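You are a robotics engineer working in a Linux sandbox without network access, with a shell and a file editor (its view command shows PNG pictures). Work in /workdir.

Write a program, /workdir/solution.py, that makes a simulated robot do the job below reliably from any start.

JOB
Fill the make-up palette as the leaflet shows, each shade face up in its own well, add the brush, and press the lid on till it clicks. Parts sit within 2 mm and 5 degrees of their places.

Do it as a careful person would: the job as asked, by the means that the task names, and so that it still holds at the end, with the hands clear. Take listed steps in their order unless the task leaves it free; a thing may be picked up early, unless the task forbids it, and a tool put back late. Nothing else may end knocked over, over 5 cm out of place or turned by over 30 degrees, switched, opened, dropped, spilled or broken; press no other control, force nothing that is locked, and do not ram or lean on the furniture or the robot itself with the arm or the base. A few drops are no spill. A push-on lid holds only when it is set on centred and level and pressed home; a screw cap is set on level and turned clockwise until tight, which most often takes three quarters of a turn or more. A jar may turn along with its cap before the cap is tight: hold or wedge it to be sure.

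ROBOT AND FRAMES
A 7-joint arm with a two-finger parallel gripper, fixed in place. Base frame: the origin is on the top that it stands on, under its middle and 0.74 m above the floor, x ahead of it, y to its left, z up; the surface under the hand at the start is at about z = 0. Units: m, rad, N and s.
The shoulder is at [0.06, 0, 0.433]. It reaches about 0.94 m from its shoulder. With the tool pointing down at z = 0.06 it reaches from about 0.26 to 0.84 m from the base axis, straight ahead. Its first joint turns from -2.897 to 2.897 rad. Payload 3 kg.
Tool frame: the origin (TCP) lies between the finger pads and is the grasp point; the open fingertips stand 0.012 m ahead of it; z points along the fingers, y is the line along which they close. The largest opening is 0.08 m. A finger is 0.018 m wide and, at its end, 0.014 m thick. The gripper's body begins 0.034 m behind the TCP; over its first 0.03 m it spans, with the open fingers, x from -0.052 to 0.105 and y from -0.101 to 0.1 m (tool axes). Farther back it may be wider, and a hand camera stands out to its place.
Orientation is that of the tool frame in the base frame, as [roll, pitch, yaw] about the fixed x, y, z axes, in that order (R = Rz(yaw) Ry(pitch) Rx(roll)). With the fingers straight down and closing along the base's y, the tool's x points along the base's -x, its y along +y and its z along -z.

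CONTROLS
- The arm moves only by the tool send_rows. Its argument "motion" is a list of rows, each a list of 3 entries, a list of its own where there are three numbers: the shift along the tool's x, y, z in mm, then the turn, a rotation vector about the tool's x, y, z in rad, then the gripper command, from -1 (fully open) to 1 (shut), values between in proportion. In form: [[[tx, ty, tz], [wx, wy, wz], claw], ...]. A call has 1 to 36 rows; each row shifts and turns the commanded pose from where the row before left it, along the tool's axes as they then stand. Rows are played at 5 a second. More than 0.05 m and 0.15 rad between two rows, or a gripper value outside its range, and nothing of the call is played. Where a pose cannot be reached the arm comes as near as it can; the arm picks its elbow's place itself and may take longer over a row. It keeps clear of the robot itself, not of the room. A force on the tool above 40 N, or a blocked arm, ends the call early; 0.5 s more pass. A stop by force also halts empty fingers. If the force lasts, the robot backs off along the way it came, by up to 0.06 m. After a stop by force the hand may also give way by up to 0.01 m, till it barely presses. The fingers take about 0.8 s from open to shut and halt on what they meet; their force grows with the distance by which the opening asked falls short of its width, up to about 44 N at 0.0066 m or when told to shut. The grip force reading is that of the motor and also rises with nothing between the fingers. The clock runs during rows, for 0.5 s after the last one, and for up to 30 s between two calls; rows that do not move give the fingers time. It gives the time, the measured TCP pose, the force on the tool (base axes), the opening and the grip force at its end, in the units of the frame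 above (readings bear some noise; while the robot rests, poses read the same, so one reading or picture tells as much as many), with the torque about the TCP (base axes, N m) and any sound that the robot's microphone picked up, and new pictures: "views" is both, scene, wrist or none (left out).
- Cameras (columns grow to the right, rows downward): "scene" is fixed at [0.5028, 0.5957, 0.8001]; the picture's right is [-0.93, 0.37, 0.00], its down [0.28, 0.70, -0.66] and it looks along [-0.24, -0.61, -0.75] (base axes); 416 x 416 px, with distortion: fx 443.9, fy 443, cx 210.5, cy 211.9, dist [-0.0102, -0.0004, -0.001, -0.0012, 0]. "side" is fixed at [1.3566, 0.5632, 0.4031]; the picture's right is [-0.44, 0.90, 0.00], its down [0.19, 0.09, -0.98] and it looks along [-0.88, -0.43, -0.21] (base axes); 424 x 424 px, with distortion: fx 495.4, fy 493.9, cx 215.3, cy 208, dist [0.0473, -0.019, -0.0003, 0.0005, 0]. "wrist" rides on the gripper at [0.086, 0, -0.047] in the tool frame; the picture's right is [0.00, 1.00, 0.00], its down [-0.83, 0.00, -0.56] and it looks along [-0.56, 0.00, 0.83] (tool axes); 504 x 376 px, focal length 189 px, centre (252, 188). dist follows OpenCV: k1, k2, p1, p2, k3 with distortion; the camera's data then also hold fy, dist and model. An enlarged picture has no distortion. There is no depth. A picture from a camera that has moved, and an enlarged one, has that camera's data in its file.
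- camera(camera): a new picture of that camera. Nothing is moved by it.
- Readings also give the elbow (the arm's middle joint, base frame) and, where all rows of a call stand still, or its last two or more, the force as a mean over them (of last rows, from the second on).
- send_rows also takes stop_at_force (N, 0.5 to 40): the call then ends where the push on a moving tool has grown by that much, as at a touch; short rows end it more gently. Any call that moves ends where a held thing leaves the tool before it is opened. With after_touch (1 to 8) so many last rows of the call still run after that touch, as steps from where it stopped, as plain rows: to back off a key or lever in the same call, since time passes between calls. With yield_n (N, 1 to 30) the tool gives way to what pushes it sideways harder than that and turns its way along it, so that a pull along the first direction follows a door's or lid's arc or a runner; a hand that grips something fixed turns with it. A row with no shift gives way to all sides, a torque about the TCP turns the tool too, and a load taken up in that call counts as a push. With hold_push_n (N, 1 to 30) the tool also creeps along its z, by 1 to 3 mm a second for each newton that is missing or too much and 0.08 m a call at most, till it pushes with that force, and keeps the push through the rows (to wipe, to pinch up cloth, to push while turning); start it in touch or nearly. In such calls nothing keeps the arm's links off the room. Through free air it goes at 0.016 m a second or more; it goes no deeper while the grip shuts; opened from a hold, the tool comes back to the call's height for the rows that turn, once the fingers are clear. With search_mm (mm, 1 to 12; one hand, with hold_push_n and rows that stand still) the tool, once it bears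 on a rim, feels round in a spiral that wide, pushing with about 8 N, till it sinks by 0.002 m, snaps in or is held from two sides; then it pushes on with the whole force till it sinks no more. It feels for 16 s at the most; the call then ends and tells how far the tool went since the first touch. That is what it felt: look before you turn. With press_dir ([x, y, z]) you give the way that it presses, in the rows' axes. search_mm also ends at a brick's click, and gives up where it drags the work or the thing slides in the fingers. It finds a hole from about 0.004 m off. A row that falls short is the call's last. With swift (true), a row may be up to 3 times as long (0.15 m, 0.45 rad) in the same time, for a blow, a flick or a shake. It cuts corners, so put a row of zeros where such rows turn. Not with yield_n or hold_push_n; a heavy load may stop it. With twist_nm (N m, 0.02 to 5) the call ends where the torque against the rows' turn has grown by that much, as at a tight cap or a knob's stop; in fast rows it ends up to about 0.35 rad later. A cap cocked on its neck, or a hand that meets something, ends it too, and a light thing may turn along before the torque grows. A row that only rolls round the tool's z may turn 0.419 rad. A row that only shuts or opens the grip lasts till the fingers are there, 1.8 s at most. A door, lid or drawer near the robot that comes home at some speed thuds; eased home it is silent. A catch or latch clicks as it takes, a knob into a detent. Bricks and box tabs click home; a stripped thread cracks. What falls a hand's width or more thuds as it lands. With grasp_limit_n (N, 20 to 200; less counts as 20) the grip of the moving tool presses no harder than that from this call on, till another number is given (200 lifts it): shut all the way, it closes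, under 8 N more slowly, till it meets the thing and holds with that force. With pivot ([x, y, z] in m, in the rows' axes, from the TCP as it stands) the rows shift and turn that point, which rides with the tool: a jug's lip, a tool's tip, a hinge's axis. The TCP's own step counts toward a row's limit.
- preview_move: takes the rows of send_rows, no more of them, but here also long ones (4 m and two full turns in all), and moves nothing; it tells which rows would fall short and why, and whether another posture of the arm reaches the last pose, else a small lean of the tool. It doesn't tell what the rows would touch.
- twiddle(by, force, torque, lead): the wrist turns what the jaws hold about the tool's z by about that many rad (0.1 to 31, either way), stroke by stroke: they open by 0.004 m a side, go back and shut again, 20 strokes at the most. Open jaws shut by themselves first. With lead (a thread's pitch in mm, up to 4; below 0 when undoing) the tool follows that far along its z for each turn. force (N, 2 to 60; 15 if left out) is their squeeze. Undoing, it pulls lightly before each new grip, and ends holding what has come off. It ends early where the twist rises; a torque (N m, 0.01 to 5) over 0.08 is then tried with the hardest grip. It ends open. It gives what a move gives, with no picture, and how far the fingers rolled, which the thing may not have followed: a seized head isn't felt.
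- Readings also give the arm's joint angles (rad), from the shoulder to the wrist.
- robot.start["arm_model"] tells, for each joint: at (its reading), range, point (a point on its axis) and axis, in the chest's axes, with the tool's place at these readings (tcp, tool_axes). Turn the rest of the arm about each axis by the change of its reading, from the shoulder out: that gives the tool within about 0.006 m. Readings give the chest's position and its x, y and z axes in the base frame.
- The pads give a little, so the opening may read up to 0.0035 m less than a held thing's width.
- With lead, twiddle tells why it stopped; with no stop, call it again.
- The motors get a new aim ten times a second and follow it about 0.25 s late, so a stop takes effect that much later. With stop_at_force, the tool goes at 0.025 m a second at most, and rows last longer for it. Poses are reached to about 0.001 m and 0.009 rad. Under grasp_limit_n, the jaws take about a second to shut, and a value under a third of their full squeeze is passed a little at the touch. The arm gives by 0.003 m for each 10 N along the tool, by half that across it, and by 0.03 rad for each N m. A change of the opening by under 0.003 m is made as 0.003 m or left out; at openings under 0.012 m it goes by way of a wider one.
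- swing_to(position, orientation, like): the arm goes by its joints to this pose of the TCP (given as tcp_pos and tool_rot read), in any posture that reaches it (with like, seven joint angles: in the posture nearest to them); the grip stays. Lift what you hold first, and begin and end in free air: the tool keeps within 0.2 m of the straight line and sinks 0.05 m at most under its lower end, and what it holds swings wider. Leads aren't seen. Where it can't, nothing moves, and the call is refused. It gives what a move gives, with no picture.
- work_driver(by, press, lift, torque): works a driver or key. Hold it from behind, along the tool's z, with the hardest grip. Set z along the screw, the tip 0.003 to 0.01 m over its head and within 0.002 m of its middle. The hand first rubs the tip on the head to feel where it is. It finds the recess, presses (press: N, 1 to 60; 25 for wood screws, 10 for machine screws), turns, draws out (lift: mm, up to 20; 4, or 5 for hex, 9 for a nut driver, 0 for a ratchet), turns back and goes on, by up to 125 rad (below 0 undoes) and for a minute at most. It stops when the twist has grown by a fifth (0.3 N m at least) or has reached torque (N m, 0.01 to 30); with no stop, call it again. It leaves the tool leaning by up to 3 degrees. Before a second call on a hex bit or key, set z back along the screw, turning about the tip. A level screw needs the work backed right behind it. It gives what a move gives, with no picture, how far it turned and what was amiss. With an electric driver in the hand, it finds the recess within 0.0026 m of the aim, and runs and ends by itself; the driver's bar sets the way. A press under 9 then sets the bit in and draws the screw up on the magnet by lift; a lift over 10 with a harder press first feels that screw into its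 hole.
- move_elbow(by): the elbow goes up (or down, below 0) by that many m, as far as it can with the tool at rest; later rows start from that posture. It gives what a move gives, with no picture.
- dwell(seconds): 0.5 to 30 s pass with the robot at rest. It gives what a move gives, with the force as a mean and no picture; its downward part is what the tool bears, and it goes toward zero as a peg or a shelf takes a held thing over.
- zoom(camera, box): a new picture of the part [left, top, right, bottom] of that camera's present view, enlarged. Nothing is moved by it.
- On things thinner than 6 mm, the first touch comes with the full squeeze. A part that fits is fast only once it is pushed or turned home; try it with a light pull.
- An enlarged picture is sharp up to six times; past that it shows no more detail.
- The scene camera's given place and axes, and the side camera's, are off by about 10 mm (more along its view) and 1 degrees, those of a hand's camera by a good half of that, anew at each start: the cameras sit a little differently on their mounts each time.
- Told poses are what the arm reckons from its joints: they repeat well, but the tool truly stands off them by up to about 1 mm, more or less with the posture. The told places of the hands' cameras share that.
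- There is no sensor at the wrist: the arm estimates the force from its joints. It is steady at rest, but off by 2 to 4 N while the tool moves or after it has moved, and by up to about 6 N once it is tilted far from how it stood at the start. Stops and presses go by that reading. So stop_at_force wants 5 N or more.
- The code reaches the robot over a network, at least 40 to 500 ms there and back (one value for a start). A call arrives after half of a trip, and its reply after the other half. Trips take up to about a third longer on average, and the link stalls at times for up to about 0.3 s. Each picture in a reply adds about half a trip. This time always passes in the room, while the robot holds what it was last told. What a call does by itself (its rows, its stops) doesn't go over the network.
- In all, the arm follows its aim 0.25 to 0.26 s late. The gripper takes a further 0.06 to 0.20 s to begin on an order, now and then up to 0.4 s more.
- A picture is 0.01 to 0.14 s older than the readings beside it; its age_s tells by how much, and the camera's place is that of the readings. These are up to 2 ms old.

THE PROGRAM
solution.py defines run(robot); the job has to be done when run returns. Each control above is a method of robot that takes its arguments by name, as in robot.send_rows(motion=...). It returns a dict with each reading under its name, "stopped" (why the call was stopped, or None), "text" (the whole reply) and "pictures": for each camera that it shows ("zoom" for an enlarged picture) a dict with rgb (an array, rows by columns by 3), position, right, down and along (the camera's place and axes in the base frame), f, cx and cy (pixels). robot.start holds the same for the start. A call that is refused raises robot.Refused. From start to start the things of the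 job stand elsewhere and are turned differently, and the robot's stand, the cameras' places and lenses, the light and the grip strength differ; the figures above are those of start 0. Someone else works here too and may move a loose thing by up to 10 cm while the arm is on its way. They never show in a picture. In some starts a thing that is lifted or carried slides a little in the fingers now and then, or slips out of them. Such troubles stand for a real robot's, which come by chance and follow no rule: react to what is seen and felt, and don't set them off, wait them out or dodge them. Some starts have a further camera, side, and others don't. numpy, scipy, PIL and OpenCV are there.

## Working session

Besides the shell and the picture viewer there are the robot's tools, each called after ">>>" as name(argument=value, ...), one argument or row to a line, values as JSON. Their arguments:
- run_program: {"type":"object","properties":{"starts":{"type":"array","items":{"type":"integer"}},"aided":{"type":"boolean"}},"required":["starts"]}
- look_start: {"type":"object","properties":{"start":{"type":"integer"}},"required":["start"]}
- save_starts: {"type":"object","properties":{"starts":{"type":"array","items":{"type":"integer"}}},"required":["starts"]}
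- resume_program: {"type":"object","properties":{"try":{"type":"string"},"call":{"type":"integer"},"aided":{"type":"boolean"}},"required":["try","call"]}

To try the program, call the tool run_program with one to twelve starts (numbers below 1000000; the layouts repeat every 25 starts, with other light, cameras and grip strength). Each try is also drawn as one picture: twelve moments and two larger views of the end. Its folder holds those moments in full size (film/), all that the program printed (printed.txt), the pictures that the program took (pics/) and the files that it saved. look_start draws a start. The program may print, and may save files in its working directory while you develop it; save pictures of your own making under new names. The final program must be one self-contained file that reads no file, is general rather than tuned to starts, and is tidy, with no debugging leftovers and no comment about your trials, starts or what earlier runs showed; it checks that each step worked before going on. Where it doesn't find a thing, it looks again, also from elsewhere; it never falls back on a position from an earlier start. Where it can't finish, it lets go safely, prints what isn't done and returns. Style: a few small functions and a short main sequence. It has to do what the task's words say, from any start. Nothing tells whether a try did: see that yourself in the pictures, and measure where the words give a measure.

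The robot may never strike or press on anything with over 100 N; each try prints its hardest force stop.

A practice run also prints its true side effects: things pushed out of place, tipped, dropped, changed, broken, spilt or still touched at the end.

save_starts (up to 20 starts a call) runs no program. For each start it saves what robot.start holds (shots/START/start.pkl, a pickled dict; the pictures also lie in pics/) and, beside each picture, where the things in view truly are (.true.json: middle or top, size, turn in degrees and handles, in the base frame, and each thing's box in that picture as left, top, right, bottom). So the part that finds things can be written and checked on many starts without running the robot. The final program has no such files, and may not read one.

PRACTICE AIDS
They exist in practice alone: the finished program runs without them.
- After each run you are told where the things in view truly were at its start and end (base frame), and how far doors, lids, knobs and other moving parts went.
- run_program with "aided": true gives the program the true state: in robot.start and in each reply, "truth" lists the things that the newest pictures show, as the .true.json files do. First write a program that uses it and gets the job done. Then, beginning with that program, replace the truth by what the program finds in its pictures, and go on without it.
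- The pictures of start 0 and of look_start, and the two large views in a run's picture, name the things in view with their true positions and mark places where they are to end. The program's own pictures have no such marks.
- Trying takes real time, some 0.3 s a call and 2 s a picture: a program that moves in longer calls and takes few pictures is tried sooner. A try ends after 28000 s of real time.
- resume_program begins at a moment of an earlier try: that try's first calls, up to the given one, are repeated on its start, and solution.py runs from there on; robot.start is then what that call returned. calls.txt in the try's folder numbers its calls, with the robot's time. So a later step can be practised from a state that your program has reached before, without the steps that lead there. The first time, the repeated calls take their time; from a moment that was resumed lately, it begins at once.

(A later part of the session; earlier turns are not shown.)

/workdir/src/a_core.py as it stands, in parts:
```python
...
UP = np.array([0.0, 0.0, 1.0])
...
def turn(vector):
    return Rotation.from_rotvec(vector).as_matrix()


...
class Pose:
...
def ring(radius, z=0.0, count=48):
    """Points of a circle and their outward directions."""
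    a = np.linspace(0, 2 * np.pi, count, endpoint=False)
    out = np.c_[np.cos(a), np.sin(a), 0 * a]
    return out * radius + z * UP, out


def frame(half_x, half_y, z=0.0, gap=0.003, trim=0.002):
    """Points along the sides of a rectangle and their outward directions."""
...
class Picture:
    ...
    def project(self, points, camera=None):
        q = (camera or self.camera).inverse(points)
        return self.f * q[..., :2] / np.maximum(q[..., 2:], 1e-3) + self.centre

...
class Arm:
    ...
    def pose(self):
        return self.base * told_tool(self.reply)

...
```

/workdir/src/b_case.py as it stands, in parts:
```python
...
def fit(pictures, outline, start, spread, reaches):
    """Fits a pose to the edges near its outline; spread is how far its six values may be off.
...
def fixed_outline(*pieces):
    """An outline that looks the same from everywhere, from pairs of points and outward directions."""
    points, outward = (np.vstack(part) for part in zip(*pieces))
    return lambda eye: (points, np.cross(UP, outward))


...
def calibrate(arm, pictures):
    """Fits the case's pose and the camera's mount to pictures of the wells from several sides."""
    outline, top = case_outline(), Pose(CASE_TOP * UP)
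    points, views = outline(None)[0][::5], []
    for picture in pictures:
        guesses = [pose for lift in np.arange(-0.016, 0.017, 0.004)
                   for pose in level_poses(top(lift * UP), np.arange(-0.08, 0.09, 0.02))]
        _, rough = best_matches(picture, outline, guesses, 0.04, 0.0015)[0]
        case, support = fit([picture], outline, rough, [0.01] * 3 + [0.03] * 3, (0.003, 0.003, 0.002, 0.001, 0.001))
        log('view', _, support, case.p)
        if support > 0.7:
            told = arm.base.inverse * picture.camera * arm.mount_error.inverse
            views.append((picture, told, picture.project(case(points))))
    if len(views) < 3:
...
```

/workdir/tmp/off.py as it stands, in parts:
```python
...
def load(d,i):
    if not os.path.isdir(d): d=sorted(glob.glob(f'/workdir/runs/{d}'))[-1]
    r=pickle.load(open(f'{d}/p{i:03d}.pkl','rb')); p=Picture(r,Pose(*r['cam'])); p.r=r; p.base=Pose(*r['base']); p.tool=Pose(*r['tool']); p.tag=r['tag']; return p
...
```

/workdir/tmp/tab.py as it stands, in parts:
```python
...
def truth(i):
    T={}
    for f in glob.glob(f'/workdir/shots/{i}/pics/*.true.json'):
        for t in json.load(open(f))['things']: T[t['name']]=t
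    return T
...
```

View /workdir/tmp/m.png

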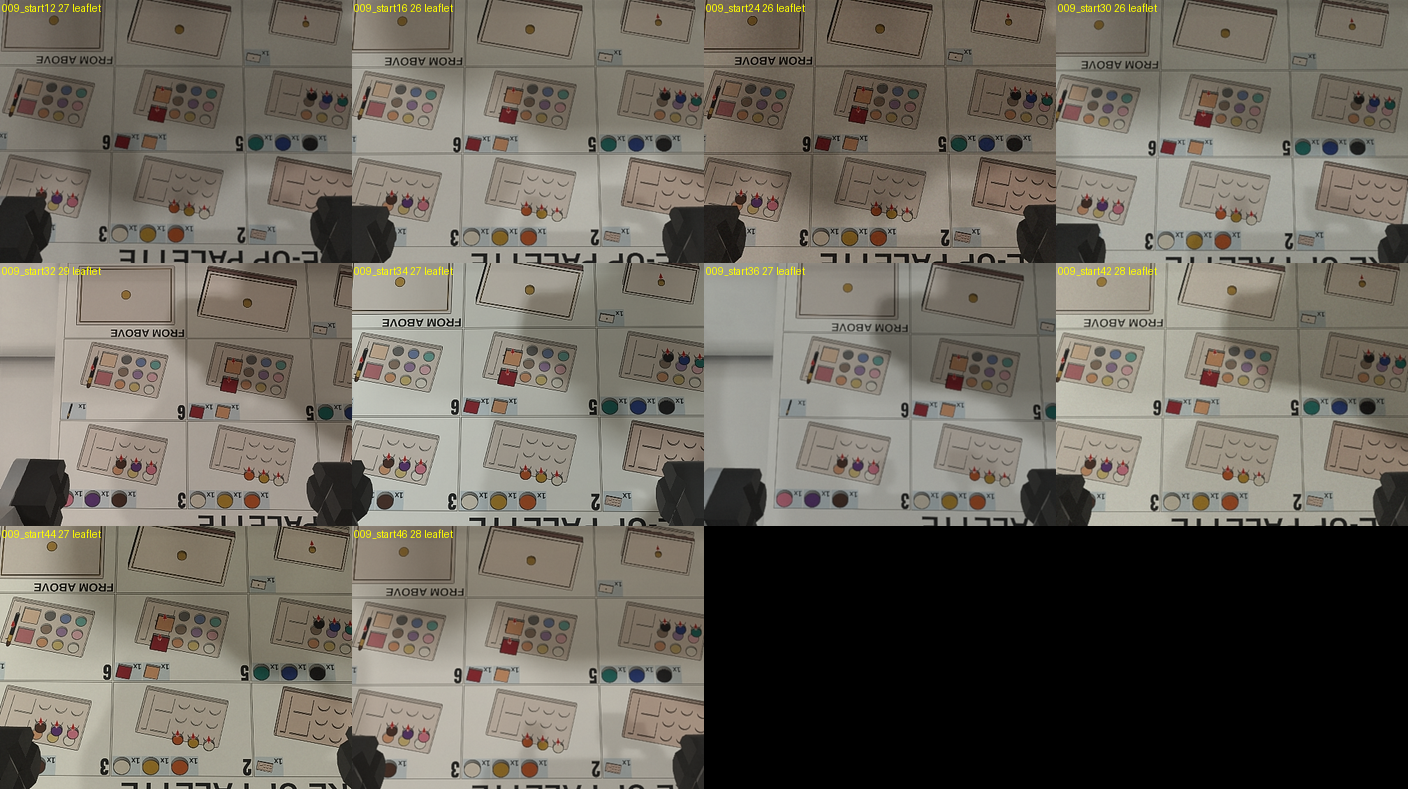

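```bash
cd /workdir; sed -i 's/np.arange(-0.016, 0.017, 0.004)/np.arange(-0.024, 0.025, 0.004)/' src/b_case.py; cat >> tmp/off.py <<'E'
def dataset(pat='009*'):
    for d in sorted(glob.glob(f'/workdir/runs/{pat}')):
        T=pickle.load(open(d+'/truth.pkl','rb')); n=len(glob.glob(d+'/p[0-9]*.pkl'))
        yield d.split('/')[-1],T,[load(d,i) for i in range(1,n+1)]
def tpose(p,t): return p.base*Pose(np.array(t['centre']),turn(np.radians(t['yaw'])*UP))
def rectimg(p,pose,z,hx,hy,res):
    x,y=np.meshgrid(np.arange(-hx,hx,res),np.arange(hy,-hy,-res))
    uv=p.project(pose(np.dstack([x,y,0*x+z]))).astype(np.float32)
    return Image.fromarray(cv2.remap(p.rgb,uv,None,cv2.INTER_CUBIC))
E
cd tmp; python3 -c "
from off import *
Z={};ims=[]
for d,T,P in dataset():
    for p in P:
        t=T.get(p.tag)
        if not t or t['tilt']>1: continue
        s=tpose(p,t)
        if 'eyeshadow pan' in p.tag and 'white' not in p.tag:
            q,su=fit([p],fixed_outline(ring(0.0143,0.006)),s,[.01]*3+[1e-4]*3,(0.002,0.001,0.0005,0.0004))
            Z.setdefault(p.tag.split()[0],[]).append(((q.p[2]-s.p[2])*1e3,su))
        if 'blusher' in p.tag:
            q,su=fit([p],fixed_outline(frame(0.0222,0.0222,0.0055)),s,[.01]*3+[1e-4,1e-4,.05],(0.002,0.001,0.0005,0.0004))
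            Z.setdefault(p.tag.split()[0],[]).append(((q.p[2]-s.p[2])*1e3,su))
        if 'brush' in p.tag and d[-2:] in('16','34'): ims.append(rectimg(p,s,0,0.0625,0.012,0.000125))
        if 'lid' in p.tag and d[-2:] in('30',): ims.append(rectimg(p,s,0.002,0.125,0.08,0.00025))
for k,v in Z.items(): v=np.array(v); print(k,np.median(v[:,0]).round(2),v[:,0].round(1),v[:,1].mean().round(2))
W=Image.new('RGB',(1000,sum(i.height for i in ims))); y=0
for i in ims: W.paste(i,(0,y)); y+=i.height
W.save('m.png')
" 
```

```text
gold 3.58 [2.9 3.5 6.6 3.6 3.8 3.6 3.6 3.2 7.1 3.2] 0.89
orange 3.44 [2.8 3.4 3.4 4.3 3.9 3.5 3.2 3.7] 0.86
pink 6.6 [ 6.6  4.6  6.6  4.2 10.4  3.7  7.4  7.4  3.7  6.7] 0.7
purple 3.1 [2.7 2.9 3.1 3.6 3.2 3.5 3. ] 0.98
brown 3.01 [2.6 2.8 3.5 3.1 3.5 2.9 3.  3. ] 0.99
teal 3.51 [2.7 2.9 3.4 3.5 3.7 3.7 3.5 3.7] 0.98
blue 3.23 [2.8 3.  3.1 2.9 4.7 3.8 3.4 3.4 3.3 3. ] 0.99
black 2.95 [2.8 2.9 2.9 3.5 2.4 3.5 2.7 3.8 3.2] 0.99
berry 5.4 [5.2 5.5 4.9 6.2 5.4 5.4 5.5 5.8 5.3] 0.92
peach 6.28 [8.  9.3 6.4 5.2 6.6 4.9 4.8 6.5 8.3 5.  6.1 7.  5.2 5.6 7.7 5.8] 0.78
```

View /workdir/tmp/m.png

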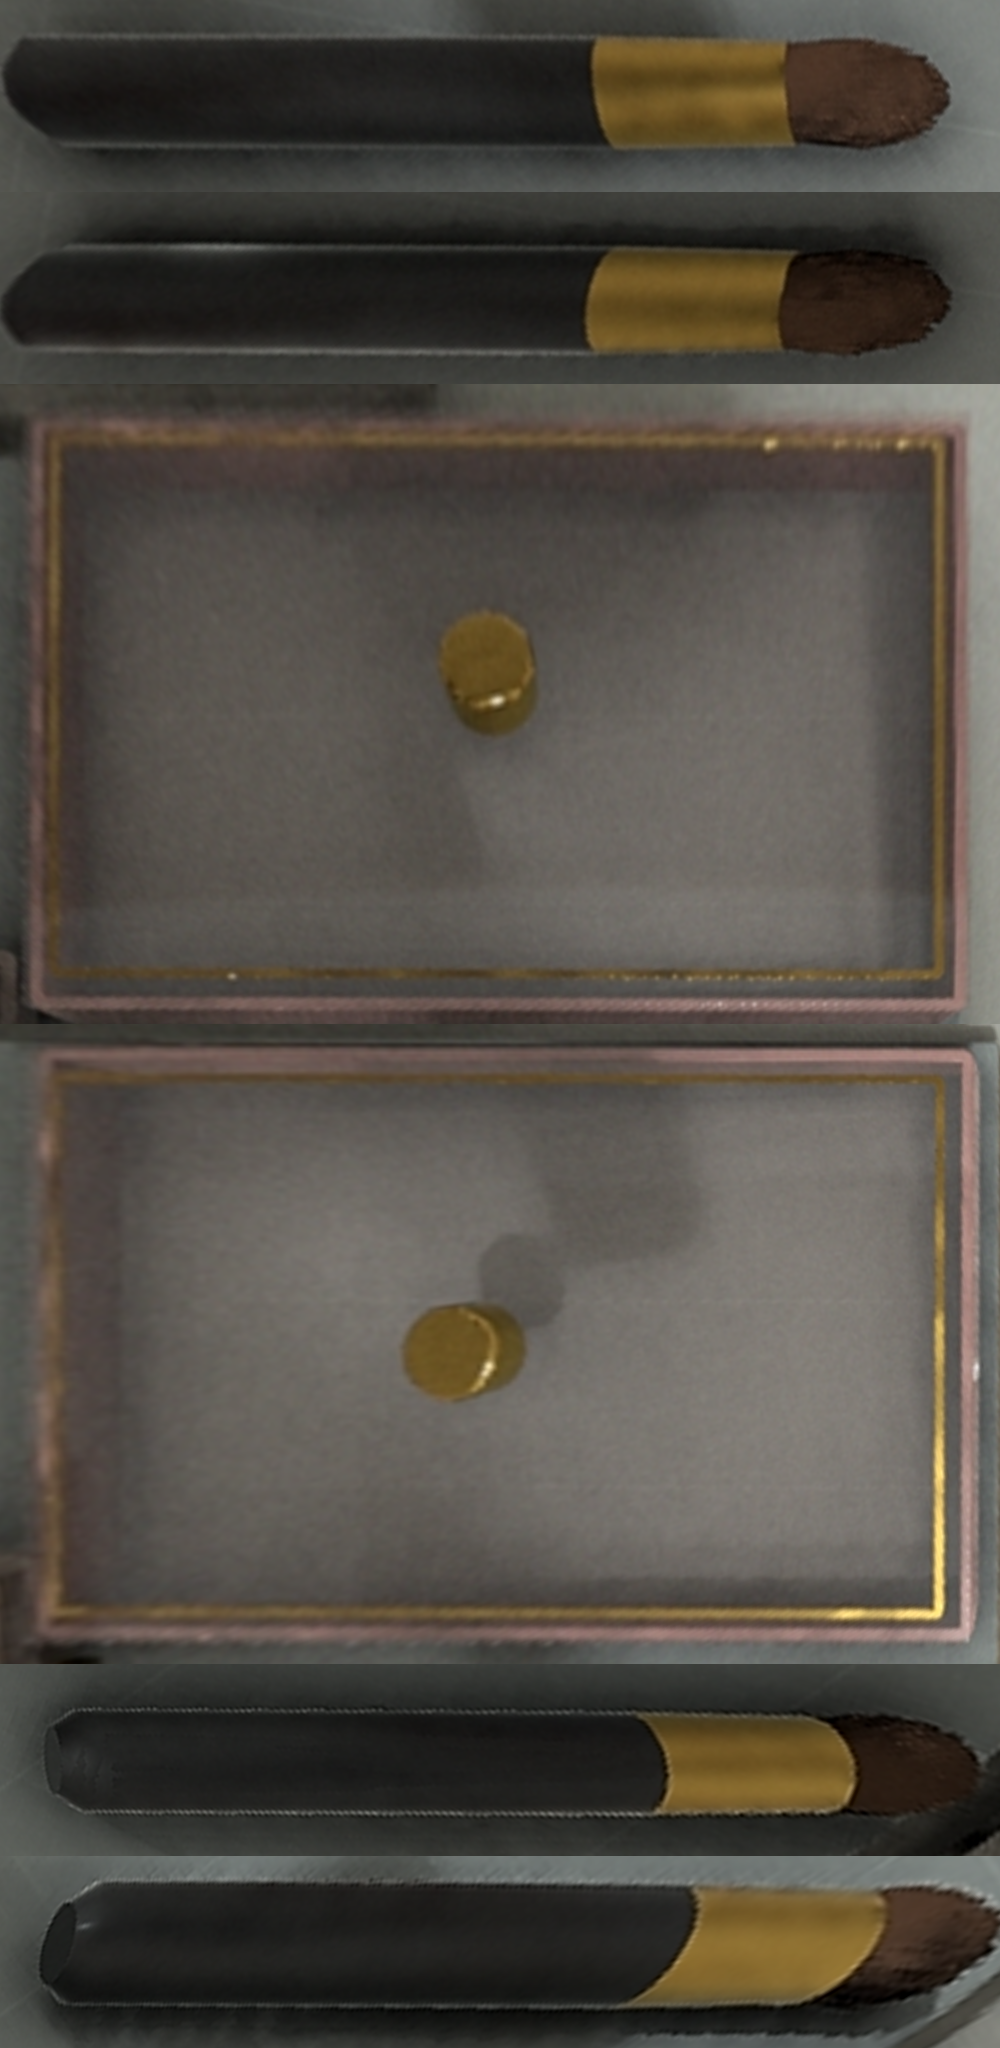

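```bash
cd /workdir/tmp; python3 -c "
from off import *
E=[];B=[]
for d,T,P in dataset():
    e=[]
    for p in P:
        t=T.get(p.tag)
        if not t or t['tilt']>1: continue
        s=tpose(p,t)
        if 'eyeshadow pan' in p.tag and p.tag.split()[0] in('purple','brown','teal','blue','black'):
            q,su=fit([p],fixed_outline(ring(0.0143,0.006)),s,[.01]*3+[1e-4]*3,(0.002,0.001,0.0005,0.0004))
            e.append(p.camera.R.T@(q.p-s.p)*1e3)
        if 'berry' in p.tag:
            q,su=fit([p],fixed_outline(frame(0.0222,0.0222,0.0055)),s,[.01]*3+[1e-4,1e-4,.05],(0.002,0.001,0.0005,0.0004))
            B.append(p.camera.R.T@(q.p-s.p)*1e3)
    print(d,np.mean(e,0).round(2),np.std(e,0).round(2)); E+=e
print(np.mean(E,0),np.mean(B,0))
for d,T,P in list(dataset())[:3]:
  print(d,{k:(v['size'],v['foot_top_z']) for k,v in T.items() if any(w in k for w in('brush','berry','gold','lid','case'))})
"; grep -h 'along' ../runs/009_start12/pics/0[12]*.json | head -3
```

```text
009_start12 [ 1.67 -1.03 -3.99] [0.07 0.09 0.1 ]
009_start16 [-0.02 -0.9  -4.16] [0.22 0.13 0.12]
009_start24 [-0.56 -0.59 -4.26] [0.07 0.24 0.13]
009_start30 [ 0.71  0.47 -3.66] [0.09 0.1  0.39]
009_start32 [-0.84  0.01 -4.7 ] [0.01 0.41 0.06]
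009_start34 [-0.32  0.38 -4.02] [0.33 0.18 0.21]
009_start36 [-1.94  0.46 -3.67] [0.11 0.15 0.2 ]
009_start42 [ 0.04  0.48 -3.4 ] [0.18 0.35 0.18]
009_start44 [ 0.18 -0.13 -4.44] [0.16 0.18 0.15]
009_start46 [ 0.13  0.09 -3.61] [0.07 0.13 0.14]
[-0.00941551 -0.1229935  -3.96001091] [ 0.14109516  0.47878582 -5.80174062]
009_start12 {'gold eyeshadow pan': ([0.03, 0.03, 0.012], [0.018, 0.03]), 'berry blusher pan': ([0.046, 0.046, 0.01], [-0.001, 0.042]), 'small eyeshadow brush': ([0.111, 0.012, 0.012], [0.017, 0.031]), 'clear palette lid': ([0.233, 0.147, 0.036], [0.018, 0.054]), 'empty palette case': ([0.234, 0.148, 0.014], [0.018, 0.032])}
009_start16 {'gold eyeshadow pan': ([0.03, 0.03, 0.012], [0.018, 0.03]), 'berry blusher pan': ([0.046, 0.046, 0.01], [0.018, 0.029]), 'small eyeshadow brush': ([0.111, 0.012, 0.012], [0.018, 0.03]), 'clear palette lid': ([0.233, 0.147, 0.036], [0.0, 0.066]), 'empty palette case': ([0.234, 0.148, 0.014], [0.018, 0.032])}
009_start24 {'gold eyeshadow pan': ([0.03, 0.03, 0.012], [0.018, 0.03]), 'berry blusher pan': ([0.046, 0.046, 0.01], [0.018, 0.029]), 'small eyeshadow brush': ([0.111, 0.012, 0.012], [0.017, 0.031]), 'clear palette lid': ([0.233, 0.147, 0.036], [0.0, 0.064]), 'empty palette case': ([0.234, 0.148, 0.014], [0.018, 0.032])}
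{"position": [0.2577, 0.3879, 0.2918], "right": [-0.8897, 0.4567, 0.0036], "down": [0.4562, 0.8883, 0.0529], "along": [0.0209, 0.0488, -0.9986], "f": 320.6, "cx": 253.4, "cy": 190.2, "age_s": 0.049}
{"position": [0.2709, 0.391, 0.2925], "right": [-0.7449, -0.6672, -0.0001], "down": [-0.6666, 0.7442, 0.0423], "along": [-0.0281, 0.0316, -0.9991], "f": 320.6, "cx": 252.5, "cy": 187.5, "age_s": 0.026}
{"position": [0.2728, 0.4063, 0.2918], "right": [0.5327, -0.8463, 0.0014], "down": [-0.8455, -0.5321, 0.0451], "along": [-0.0373, -0.0252, -0.999], "f": 320.6, "cx": 253.4, "cy": 187.8, "age_s": 0.027}
```

```bash
cd /workdir && cat src/a_core.py
```

```text
"""Fills the make-up palette as its leaflet shows, adds the brush and presses the lid on.

Places are given in the case's frame: origin on the table under the middle of the case,
x toward the brush slot, y toward the leaflet, z up. Units are m and rad.
"""
from dataclasses import dataclass, field, replace
from itertools import product

import cv2
import numpy as np
from scipy.ndimage import map_coordinates
from scipy.optimize import least_squares
from scipy.spatial.transform import Rotation

UP = np.array([0.0, 0.0, 1.0])

# The work place.
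BOARD = (-0.365, 0.365, -0.130, 0.210)
BOARD_TOP, CASE_TOP = 0.018, 0.032
CASE = (-0.117, 0.117, -0.074, 0.074)
WELL_RADIUS = 0.0157
LEAFLET_FOOT, LEAFLET_SLOPE, LEAFLET_TOP = 0.222, 1.42, 0.27

# The leaflet's steps in their order, each with the middle of its well.
PLAN = {
    "white": (-0.0875, 0.045), "gold": (-0.0425, 0.045), "orange": (0.0025, 0.045),
    "pink": (-0.0875, 0.0), "purple": (-0.0425, 0.0), "brown": (0.0025, 0.0),
    "teal": (-0.0875, -0.045), "blue": (-0.0425, -0.045), "black": (0.0025, -0.045),
    "berry": (0.0557, 0.03375), "peach": (0.0557, -0.03375), "brush": (0.09865, 0.0),
}
BLUSHERS = ("berry", "peach")
SQUARE_WELL, SLOT = (0.024, 0.024), (0.00675, 0.0582)

# The robot, in its base frame, and its hand, in the tool frame.
SHOULDER = np.array([0.06, 0.0, 0.433])
FINGERTIP = 0.012
TRAVEL_HEIGHT = 0.11


class Trouble(Exception):
    """A step did not work; the text says why."""


# ---------------------------------------------------------------- geometry

def turn(vector):
    return Rotation.from_rotvec(vector).as_matrix()


def turn_between(start, end):
    """The rotation vector, in the axes of start, that leads to end."""
    return Rotation.from_matrix(start.T @ end).as_rotvec()


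def unit(v):
    return v / (np.linalg.norm(v, axis=-1, keepdims=True) + 1e-12)


def tipping(a, b):
    """The shortest rotation vector that takes direction a to direction b."""
    axis = np.cross(a, b)
    if np.linalg.norm(axis) < 1e-9:
        axis = np.array([1e-9, 0.0, 0.0])
    return np.arctan2(np.linalg.norm(axis), a @ b) * axis / np.linalg.norm(axis)


def wrap(angle, middle=0.0, period=2 * np.pi):
    return middle + (angle - middle + period / 2) % period - period / 2


def heading(v):
    return np.arctan2(v[1], v[0])


def tool_axes(yaw, pitch=0.0, roll=0.0):
    """Fingers down and the camera looking toward yaw; a positive pitch raises the camera."""
    return turn(yaw * UP) @ np.diag([-1.0, 1, -1]) @ turn([0, pitch, 0]) @ turn([roll, 0, 0])


@dataclass
class Pose:
    p: np.ndarray
    R: np.ndarray = field(default_factory=lambda: np.eye(3))

    def __call__(self, points):
        return np.asarray(points) @ self.R.T + self.p

    def __mul__(self, other):
        return Pose(self(other.p), self.R @ other.R)

    @property
    def inverse(self):
        return Pose(-self.R.T @ self.p, self.R.T)

    @property
    def tilt(self):
        return np.arccos(np.clip(self.R[2, 2], -1, 1))

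    def moved(self, shift, spin=(0.0, 0.0, 0.0)):
        return Pose(self.p + shift, turn(spin) @ self.R)


def ring(radius, z=0.0, count=48):
    """Points of a circle and their outward directions."""
    a = np.linspace(0, 2 * np.pi, count, endpoint=False)
    out = np.c_[np.cos(a), np.sin(a), 0 * a]
    return out * radius + z * UP, out


def frame(half_x, half_y, z=0.0, gap=0.003, trim=0.002):
    """Points along the sides of a rectangle and their outward directions."""
    points, out = [], []
    for (across, along), axis, sign in product([(half_x, half_y)], (0, 1), (-1, 1)):
        if axis:
            across, along = along, across
        t = np.linspace(trim - along, along - trim, max(int(2 * along / gap), 4))
        side = np.zeros((len(t), 3))
        side[:, axis], side[:, 1 - axis], side[:, 2] = sign * across, t, z
        points.append(side)
        out.append(np.tile(sign * np.eye(3)[axis], (len(t), 1)))
    return np.vstack(points), np.vstack(out)


def block(x, y, z, gap=1.0):
    """A grid of points that fills the box with these ranges."""
    ticks = [np.linspace(*r, int(abs(r[1] - r[0]) / gap) + 2) for r in (x, y, z)]
    return np.stack(np.meshgrid(*ticks), -1).reshape(-1, 3)


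def well_rim(name):
    if name == "brush":
        points, out = frame(*SLOT)
    else:
        points, out = frame(*SQUARE_WELL) if name in BLUSHERS else ring(WELL_RADIUS, count=36)
    return points + [*PLAN[name], CASE_TOP], out


# ---------------------------------------------------------------- pictures

class Picture:
    """A picture with the pose of its camera (right, down, along)."""

    def __init__(self, data, camera):
        self.rgb, self.camera = data["rgb"], camera
        self.f, self.centre = data["f"], np.array([data["cx"], data["cy"]]) - 0.5
        self.size = np.array(self.rgb.shape[1::-1])
        self.smooth = cv2.GaussianBlur(self.rgb.astype(np.float32), (0, 0), 0.8)

    def project(self, points, camera=None):
        q = (camera or self.camera).inverse(points)
        return self.f * q[..., :2] / np.maximum(q[..., 2:], 1e-3) + self.centre

    def on_plane(self, pixels, z):
        rays = np.insert((np.asarray(pixels) - self.centre) / self.f, 2, 1.0, axis=-1)
        rays = rays @ self.camera.R.T
        return self.camera.p + rays * (z - self.camera.p[2]) / rays[..., 2:]

    def shows(self, pixels, margin=1):
        return np.all((pixels > margin) & (pixels < self.size - 1 - margin), axis=-1)

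    def colours(self, pixels):
        at = [pixels[..., 1], pixels[..., 0]]
        return np.stack([map_coordinates(self.smooth[..., k], at, order=1, mode="nearest")
                         for k in range(3)], -1)

    def from_above(self, area, z, step):
        """The plane at height z as a map (columns along x, rows along y), and what is in view."""
        x, y = np.meshgrid(np.arange(*area[:2], step), np.arange(*area[2:], step))
        pixels = self.project(np.dstack([x, y, 0 * x + z])).astype(np.float32)
        flat = cv2.remap(self.smooth, pixels, None, cv2.INTER_LINEAR, borderMode=cv2.BORDER_REPLICATE)
        return flat, self.shows(pixels)


def told_camera(data):
    axes = np.c_[data["right"], data["down"], data["along"]]
    return Pose(np.array(data["position"], float), Rotation.from_matrix(axes).as_matrix())


def told_tool(reply):
    return Pose(np.array(reply["tcp_pos"]), Rotation.from_euler("xyz", reply["tool_rot"]).as_matrix())


# ---------------------------------------------------------------- the arm

def rows_along(poses, claw):
    return [[list(a.R.T @ (b.p - a.p) * 1000), list(turn_between(a.R, b.R)), float(claw)]
            for a, b in zip(poses, poses[1:])]


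def straight(a, b, step=0.04, step_turn=0.13):
    """The poses after a on the straight way to b."""
    spin = turn_between(a.R, b.R)
    count = int(max(np.linalg.norm(b.p - a.p) / step, np.linalg.norm(spin) / step_turn)) + 1
    return [Pose(a.p + (b.p - a.p) * t, a.R @ turn(spin * t)) for t in np.arange(1, count + 1) / count]


def to_polar(pose):
    """Bearing, radius, height, yaw and lean of a tool pose as seen from the shoulder."""
    offset = pose.p - SHOULDER
    R = turn(-heading(offset) * UP) @ pose.R
    lean = tipping(-UP, R[:, 2])
    yaw = wrap(heading(-(turn(-lean) @ R)[:, 0]), np.pi / 4)
    return np.array([heading(offset), np.hypot(*offset[:2]), pose.p[2], yaw, *lean[:2]])


def from_polar(values):
    bearing, radius, z, yaw, *lean = values
    swing = turn(bearing * UP)
    return Pose(swing @ [radius, 0, z] + [SHOULDER[0], 0, 0], swing @ turn([*lean, 0]) @ tool_axes(yaw))


class Arm:
    """The robot, moved and asked for pictures in the case's frame."""

    def __init__(self, robot):
        self.robot, self.reply, self.claw = robot, robot.start, -1.0
        self.base = Pose(np.zeros(3))
        self.lens = robot.start["pictures"]["wrist"]
        self.told_mount = told_tool(robot.start).inverse * told_camera(self.lens)
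        self.mount_error = Pose(np.zeros(3))

    @property
    def pose(self):
        return self.base * told_tool(self.reply)

    @property
    def mount(self):
        return self.told_mount * self.mount_error

    @property
    def opening(self):
        return self.reply["opening"]

    def follow(self, poses, **options):
        """Moves through the poses; returns why it was stopped, or None."""
        rows = rows_along([self.pose, *poses], self.claw)
        for first in range(0, len(rows), 36):
            self.reply = self.robot.send_rows(motion=rows[first:first + 36], **options)
            if self.reply["stopped"]:
                break
        return self.reply["stopped"]

    def go(self, goal, step=0.03, **options):
        return self.follow(straight(self.pose, goal, step), **options)

    def set_jaws(self, opening, **options):
        self.claw = float(np.clip(1 - opening / 0.04, -1, 1))
        self.reply = self.robot.send_rows(motion=[[[0, 0, 0], [0, 0, 0], self.claw]] * 2, **options)

    def route(self, goal, height=TRAVEL_HEIGHT):
        """The poses of a way to goal that swings round the robot at a safe height or above."""
        ends = [to_polar(self.base.inverse * pose) for pose in (self.pose, goal)]
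        raised = [np.array(end) for end in ends]
        if np.linalg.norm(goal.p - self.pose.p) + 0.1 * abs(ends[0][3] - ends[1][3]) > 0.03:
            for values in raised:
                values[1:3] = np.clip(values[1], 0.27, 0.73), max(values[2], height)
        stops, poses = [ends[0], *raised, ends[1]], []
        for a, b in zip(stops, stops[1:]):
            d = np.abs(b - a)
            shift = np.linalg.norm([d[0] * max(a[1], b[1]), d[1], d[2]])
            spin = np.hypot(abs((b - a)[[0, 3]].sum()), np.hypot(*d[4:]) + d[0] * np.hypot(*a[4:]))
            count = int(np.ceil(max(shift / 0.04, spin / 0.115) - 1e-6))
            poses += [self.base * from_polar(a + (b - a) * (k + 1) / count) for k in range(count)]
        return poses or [goal]

    def can_follow(self, poses):
        stride = len(poses) // 34 + 1
        kept = poses[::-1][::stride][::-1]
        reply = self.robot.preview_move(motion=rows_along([self.pose, *kept], self.claw))
        return "fall short" not in reply["text"]

    def picture(self, at=None, zoom=1.0):
        """A picture by the hand's camera, enlarged round the point at."""
        if at is None:
            data = self.robot.camera(camera="wrist")["pictures"]["wrist"]
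        else:
            whole = Picture(self.lens, self.pose * self.mount)
            half = whole.size / zoom / 2
            middle = np.clip(whole.project(at), half, whole.size - half)
            box = [float(v) for v in (*(middle - half), *(middle + half))]
            data = self.robot.zoom(camera="wrist", box=box)["pictures"]["zoom"]
        return Picture(data, self.base * told_camera(data) * self.mount_error)
```

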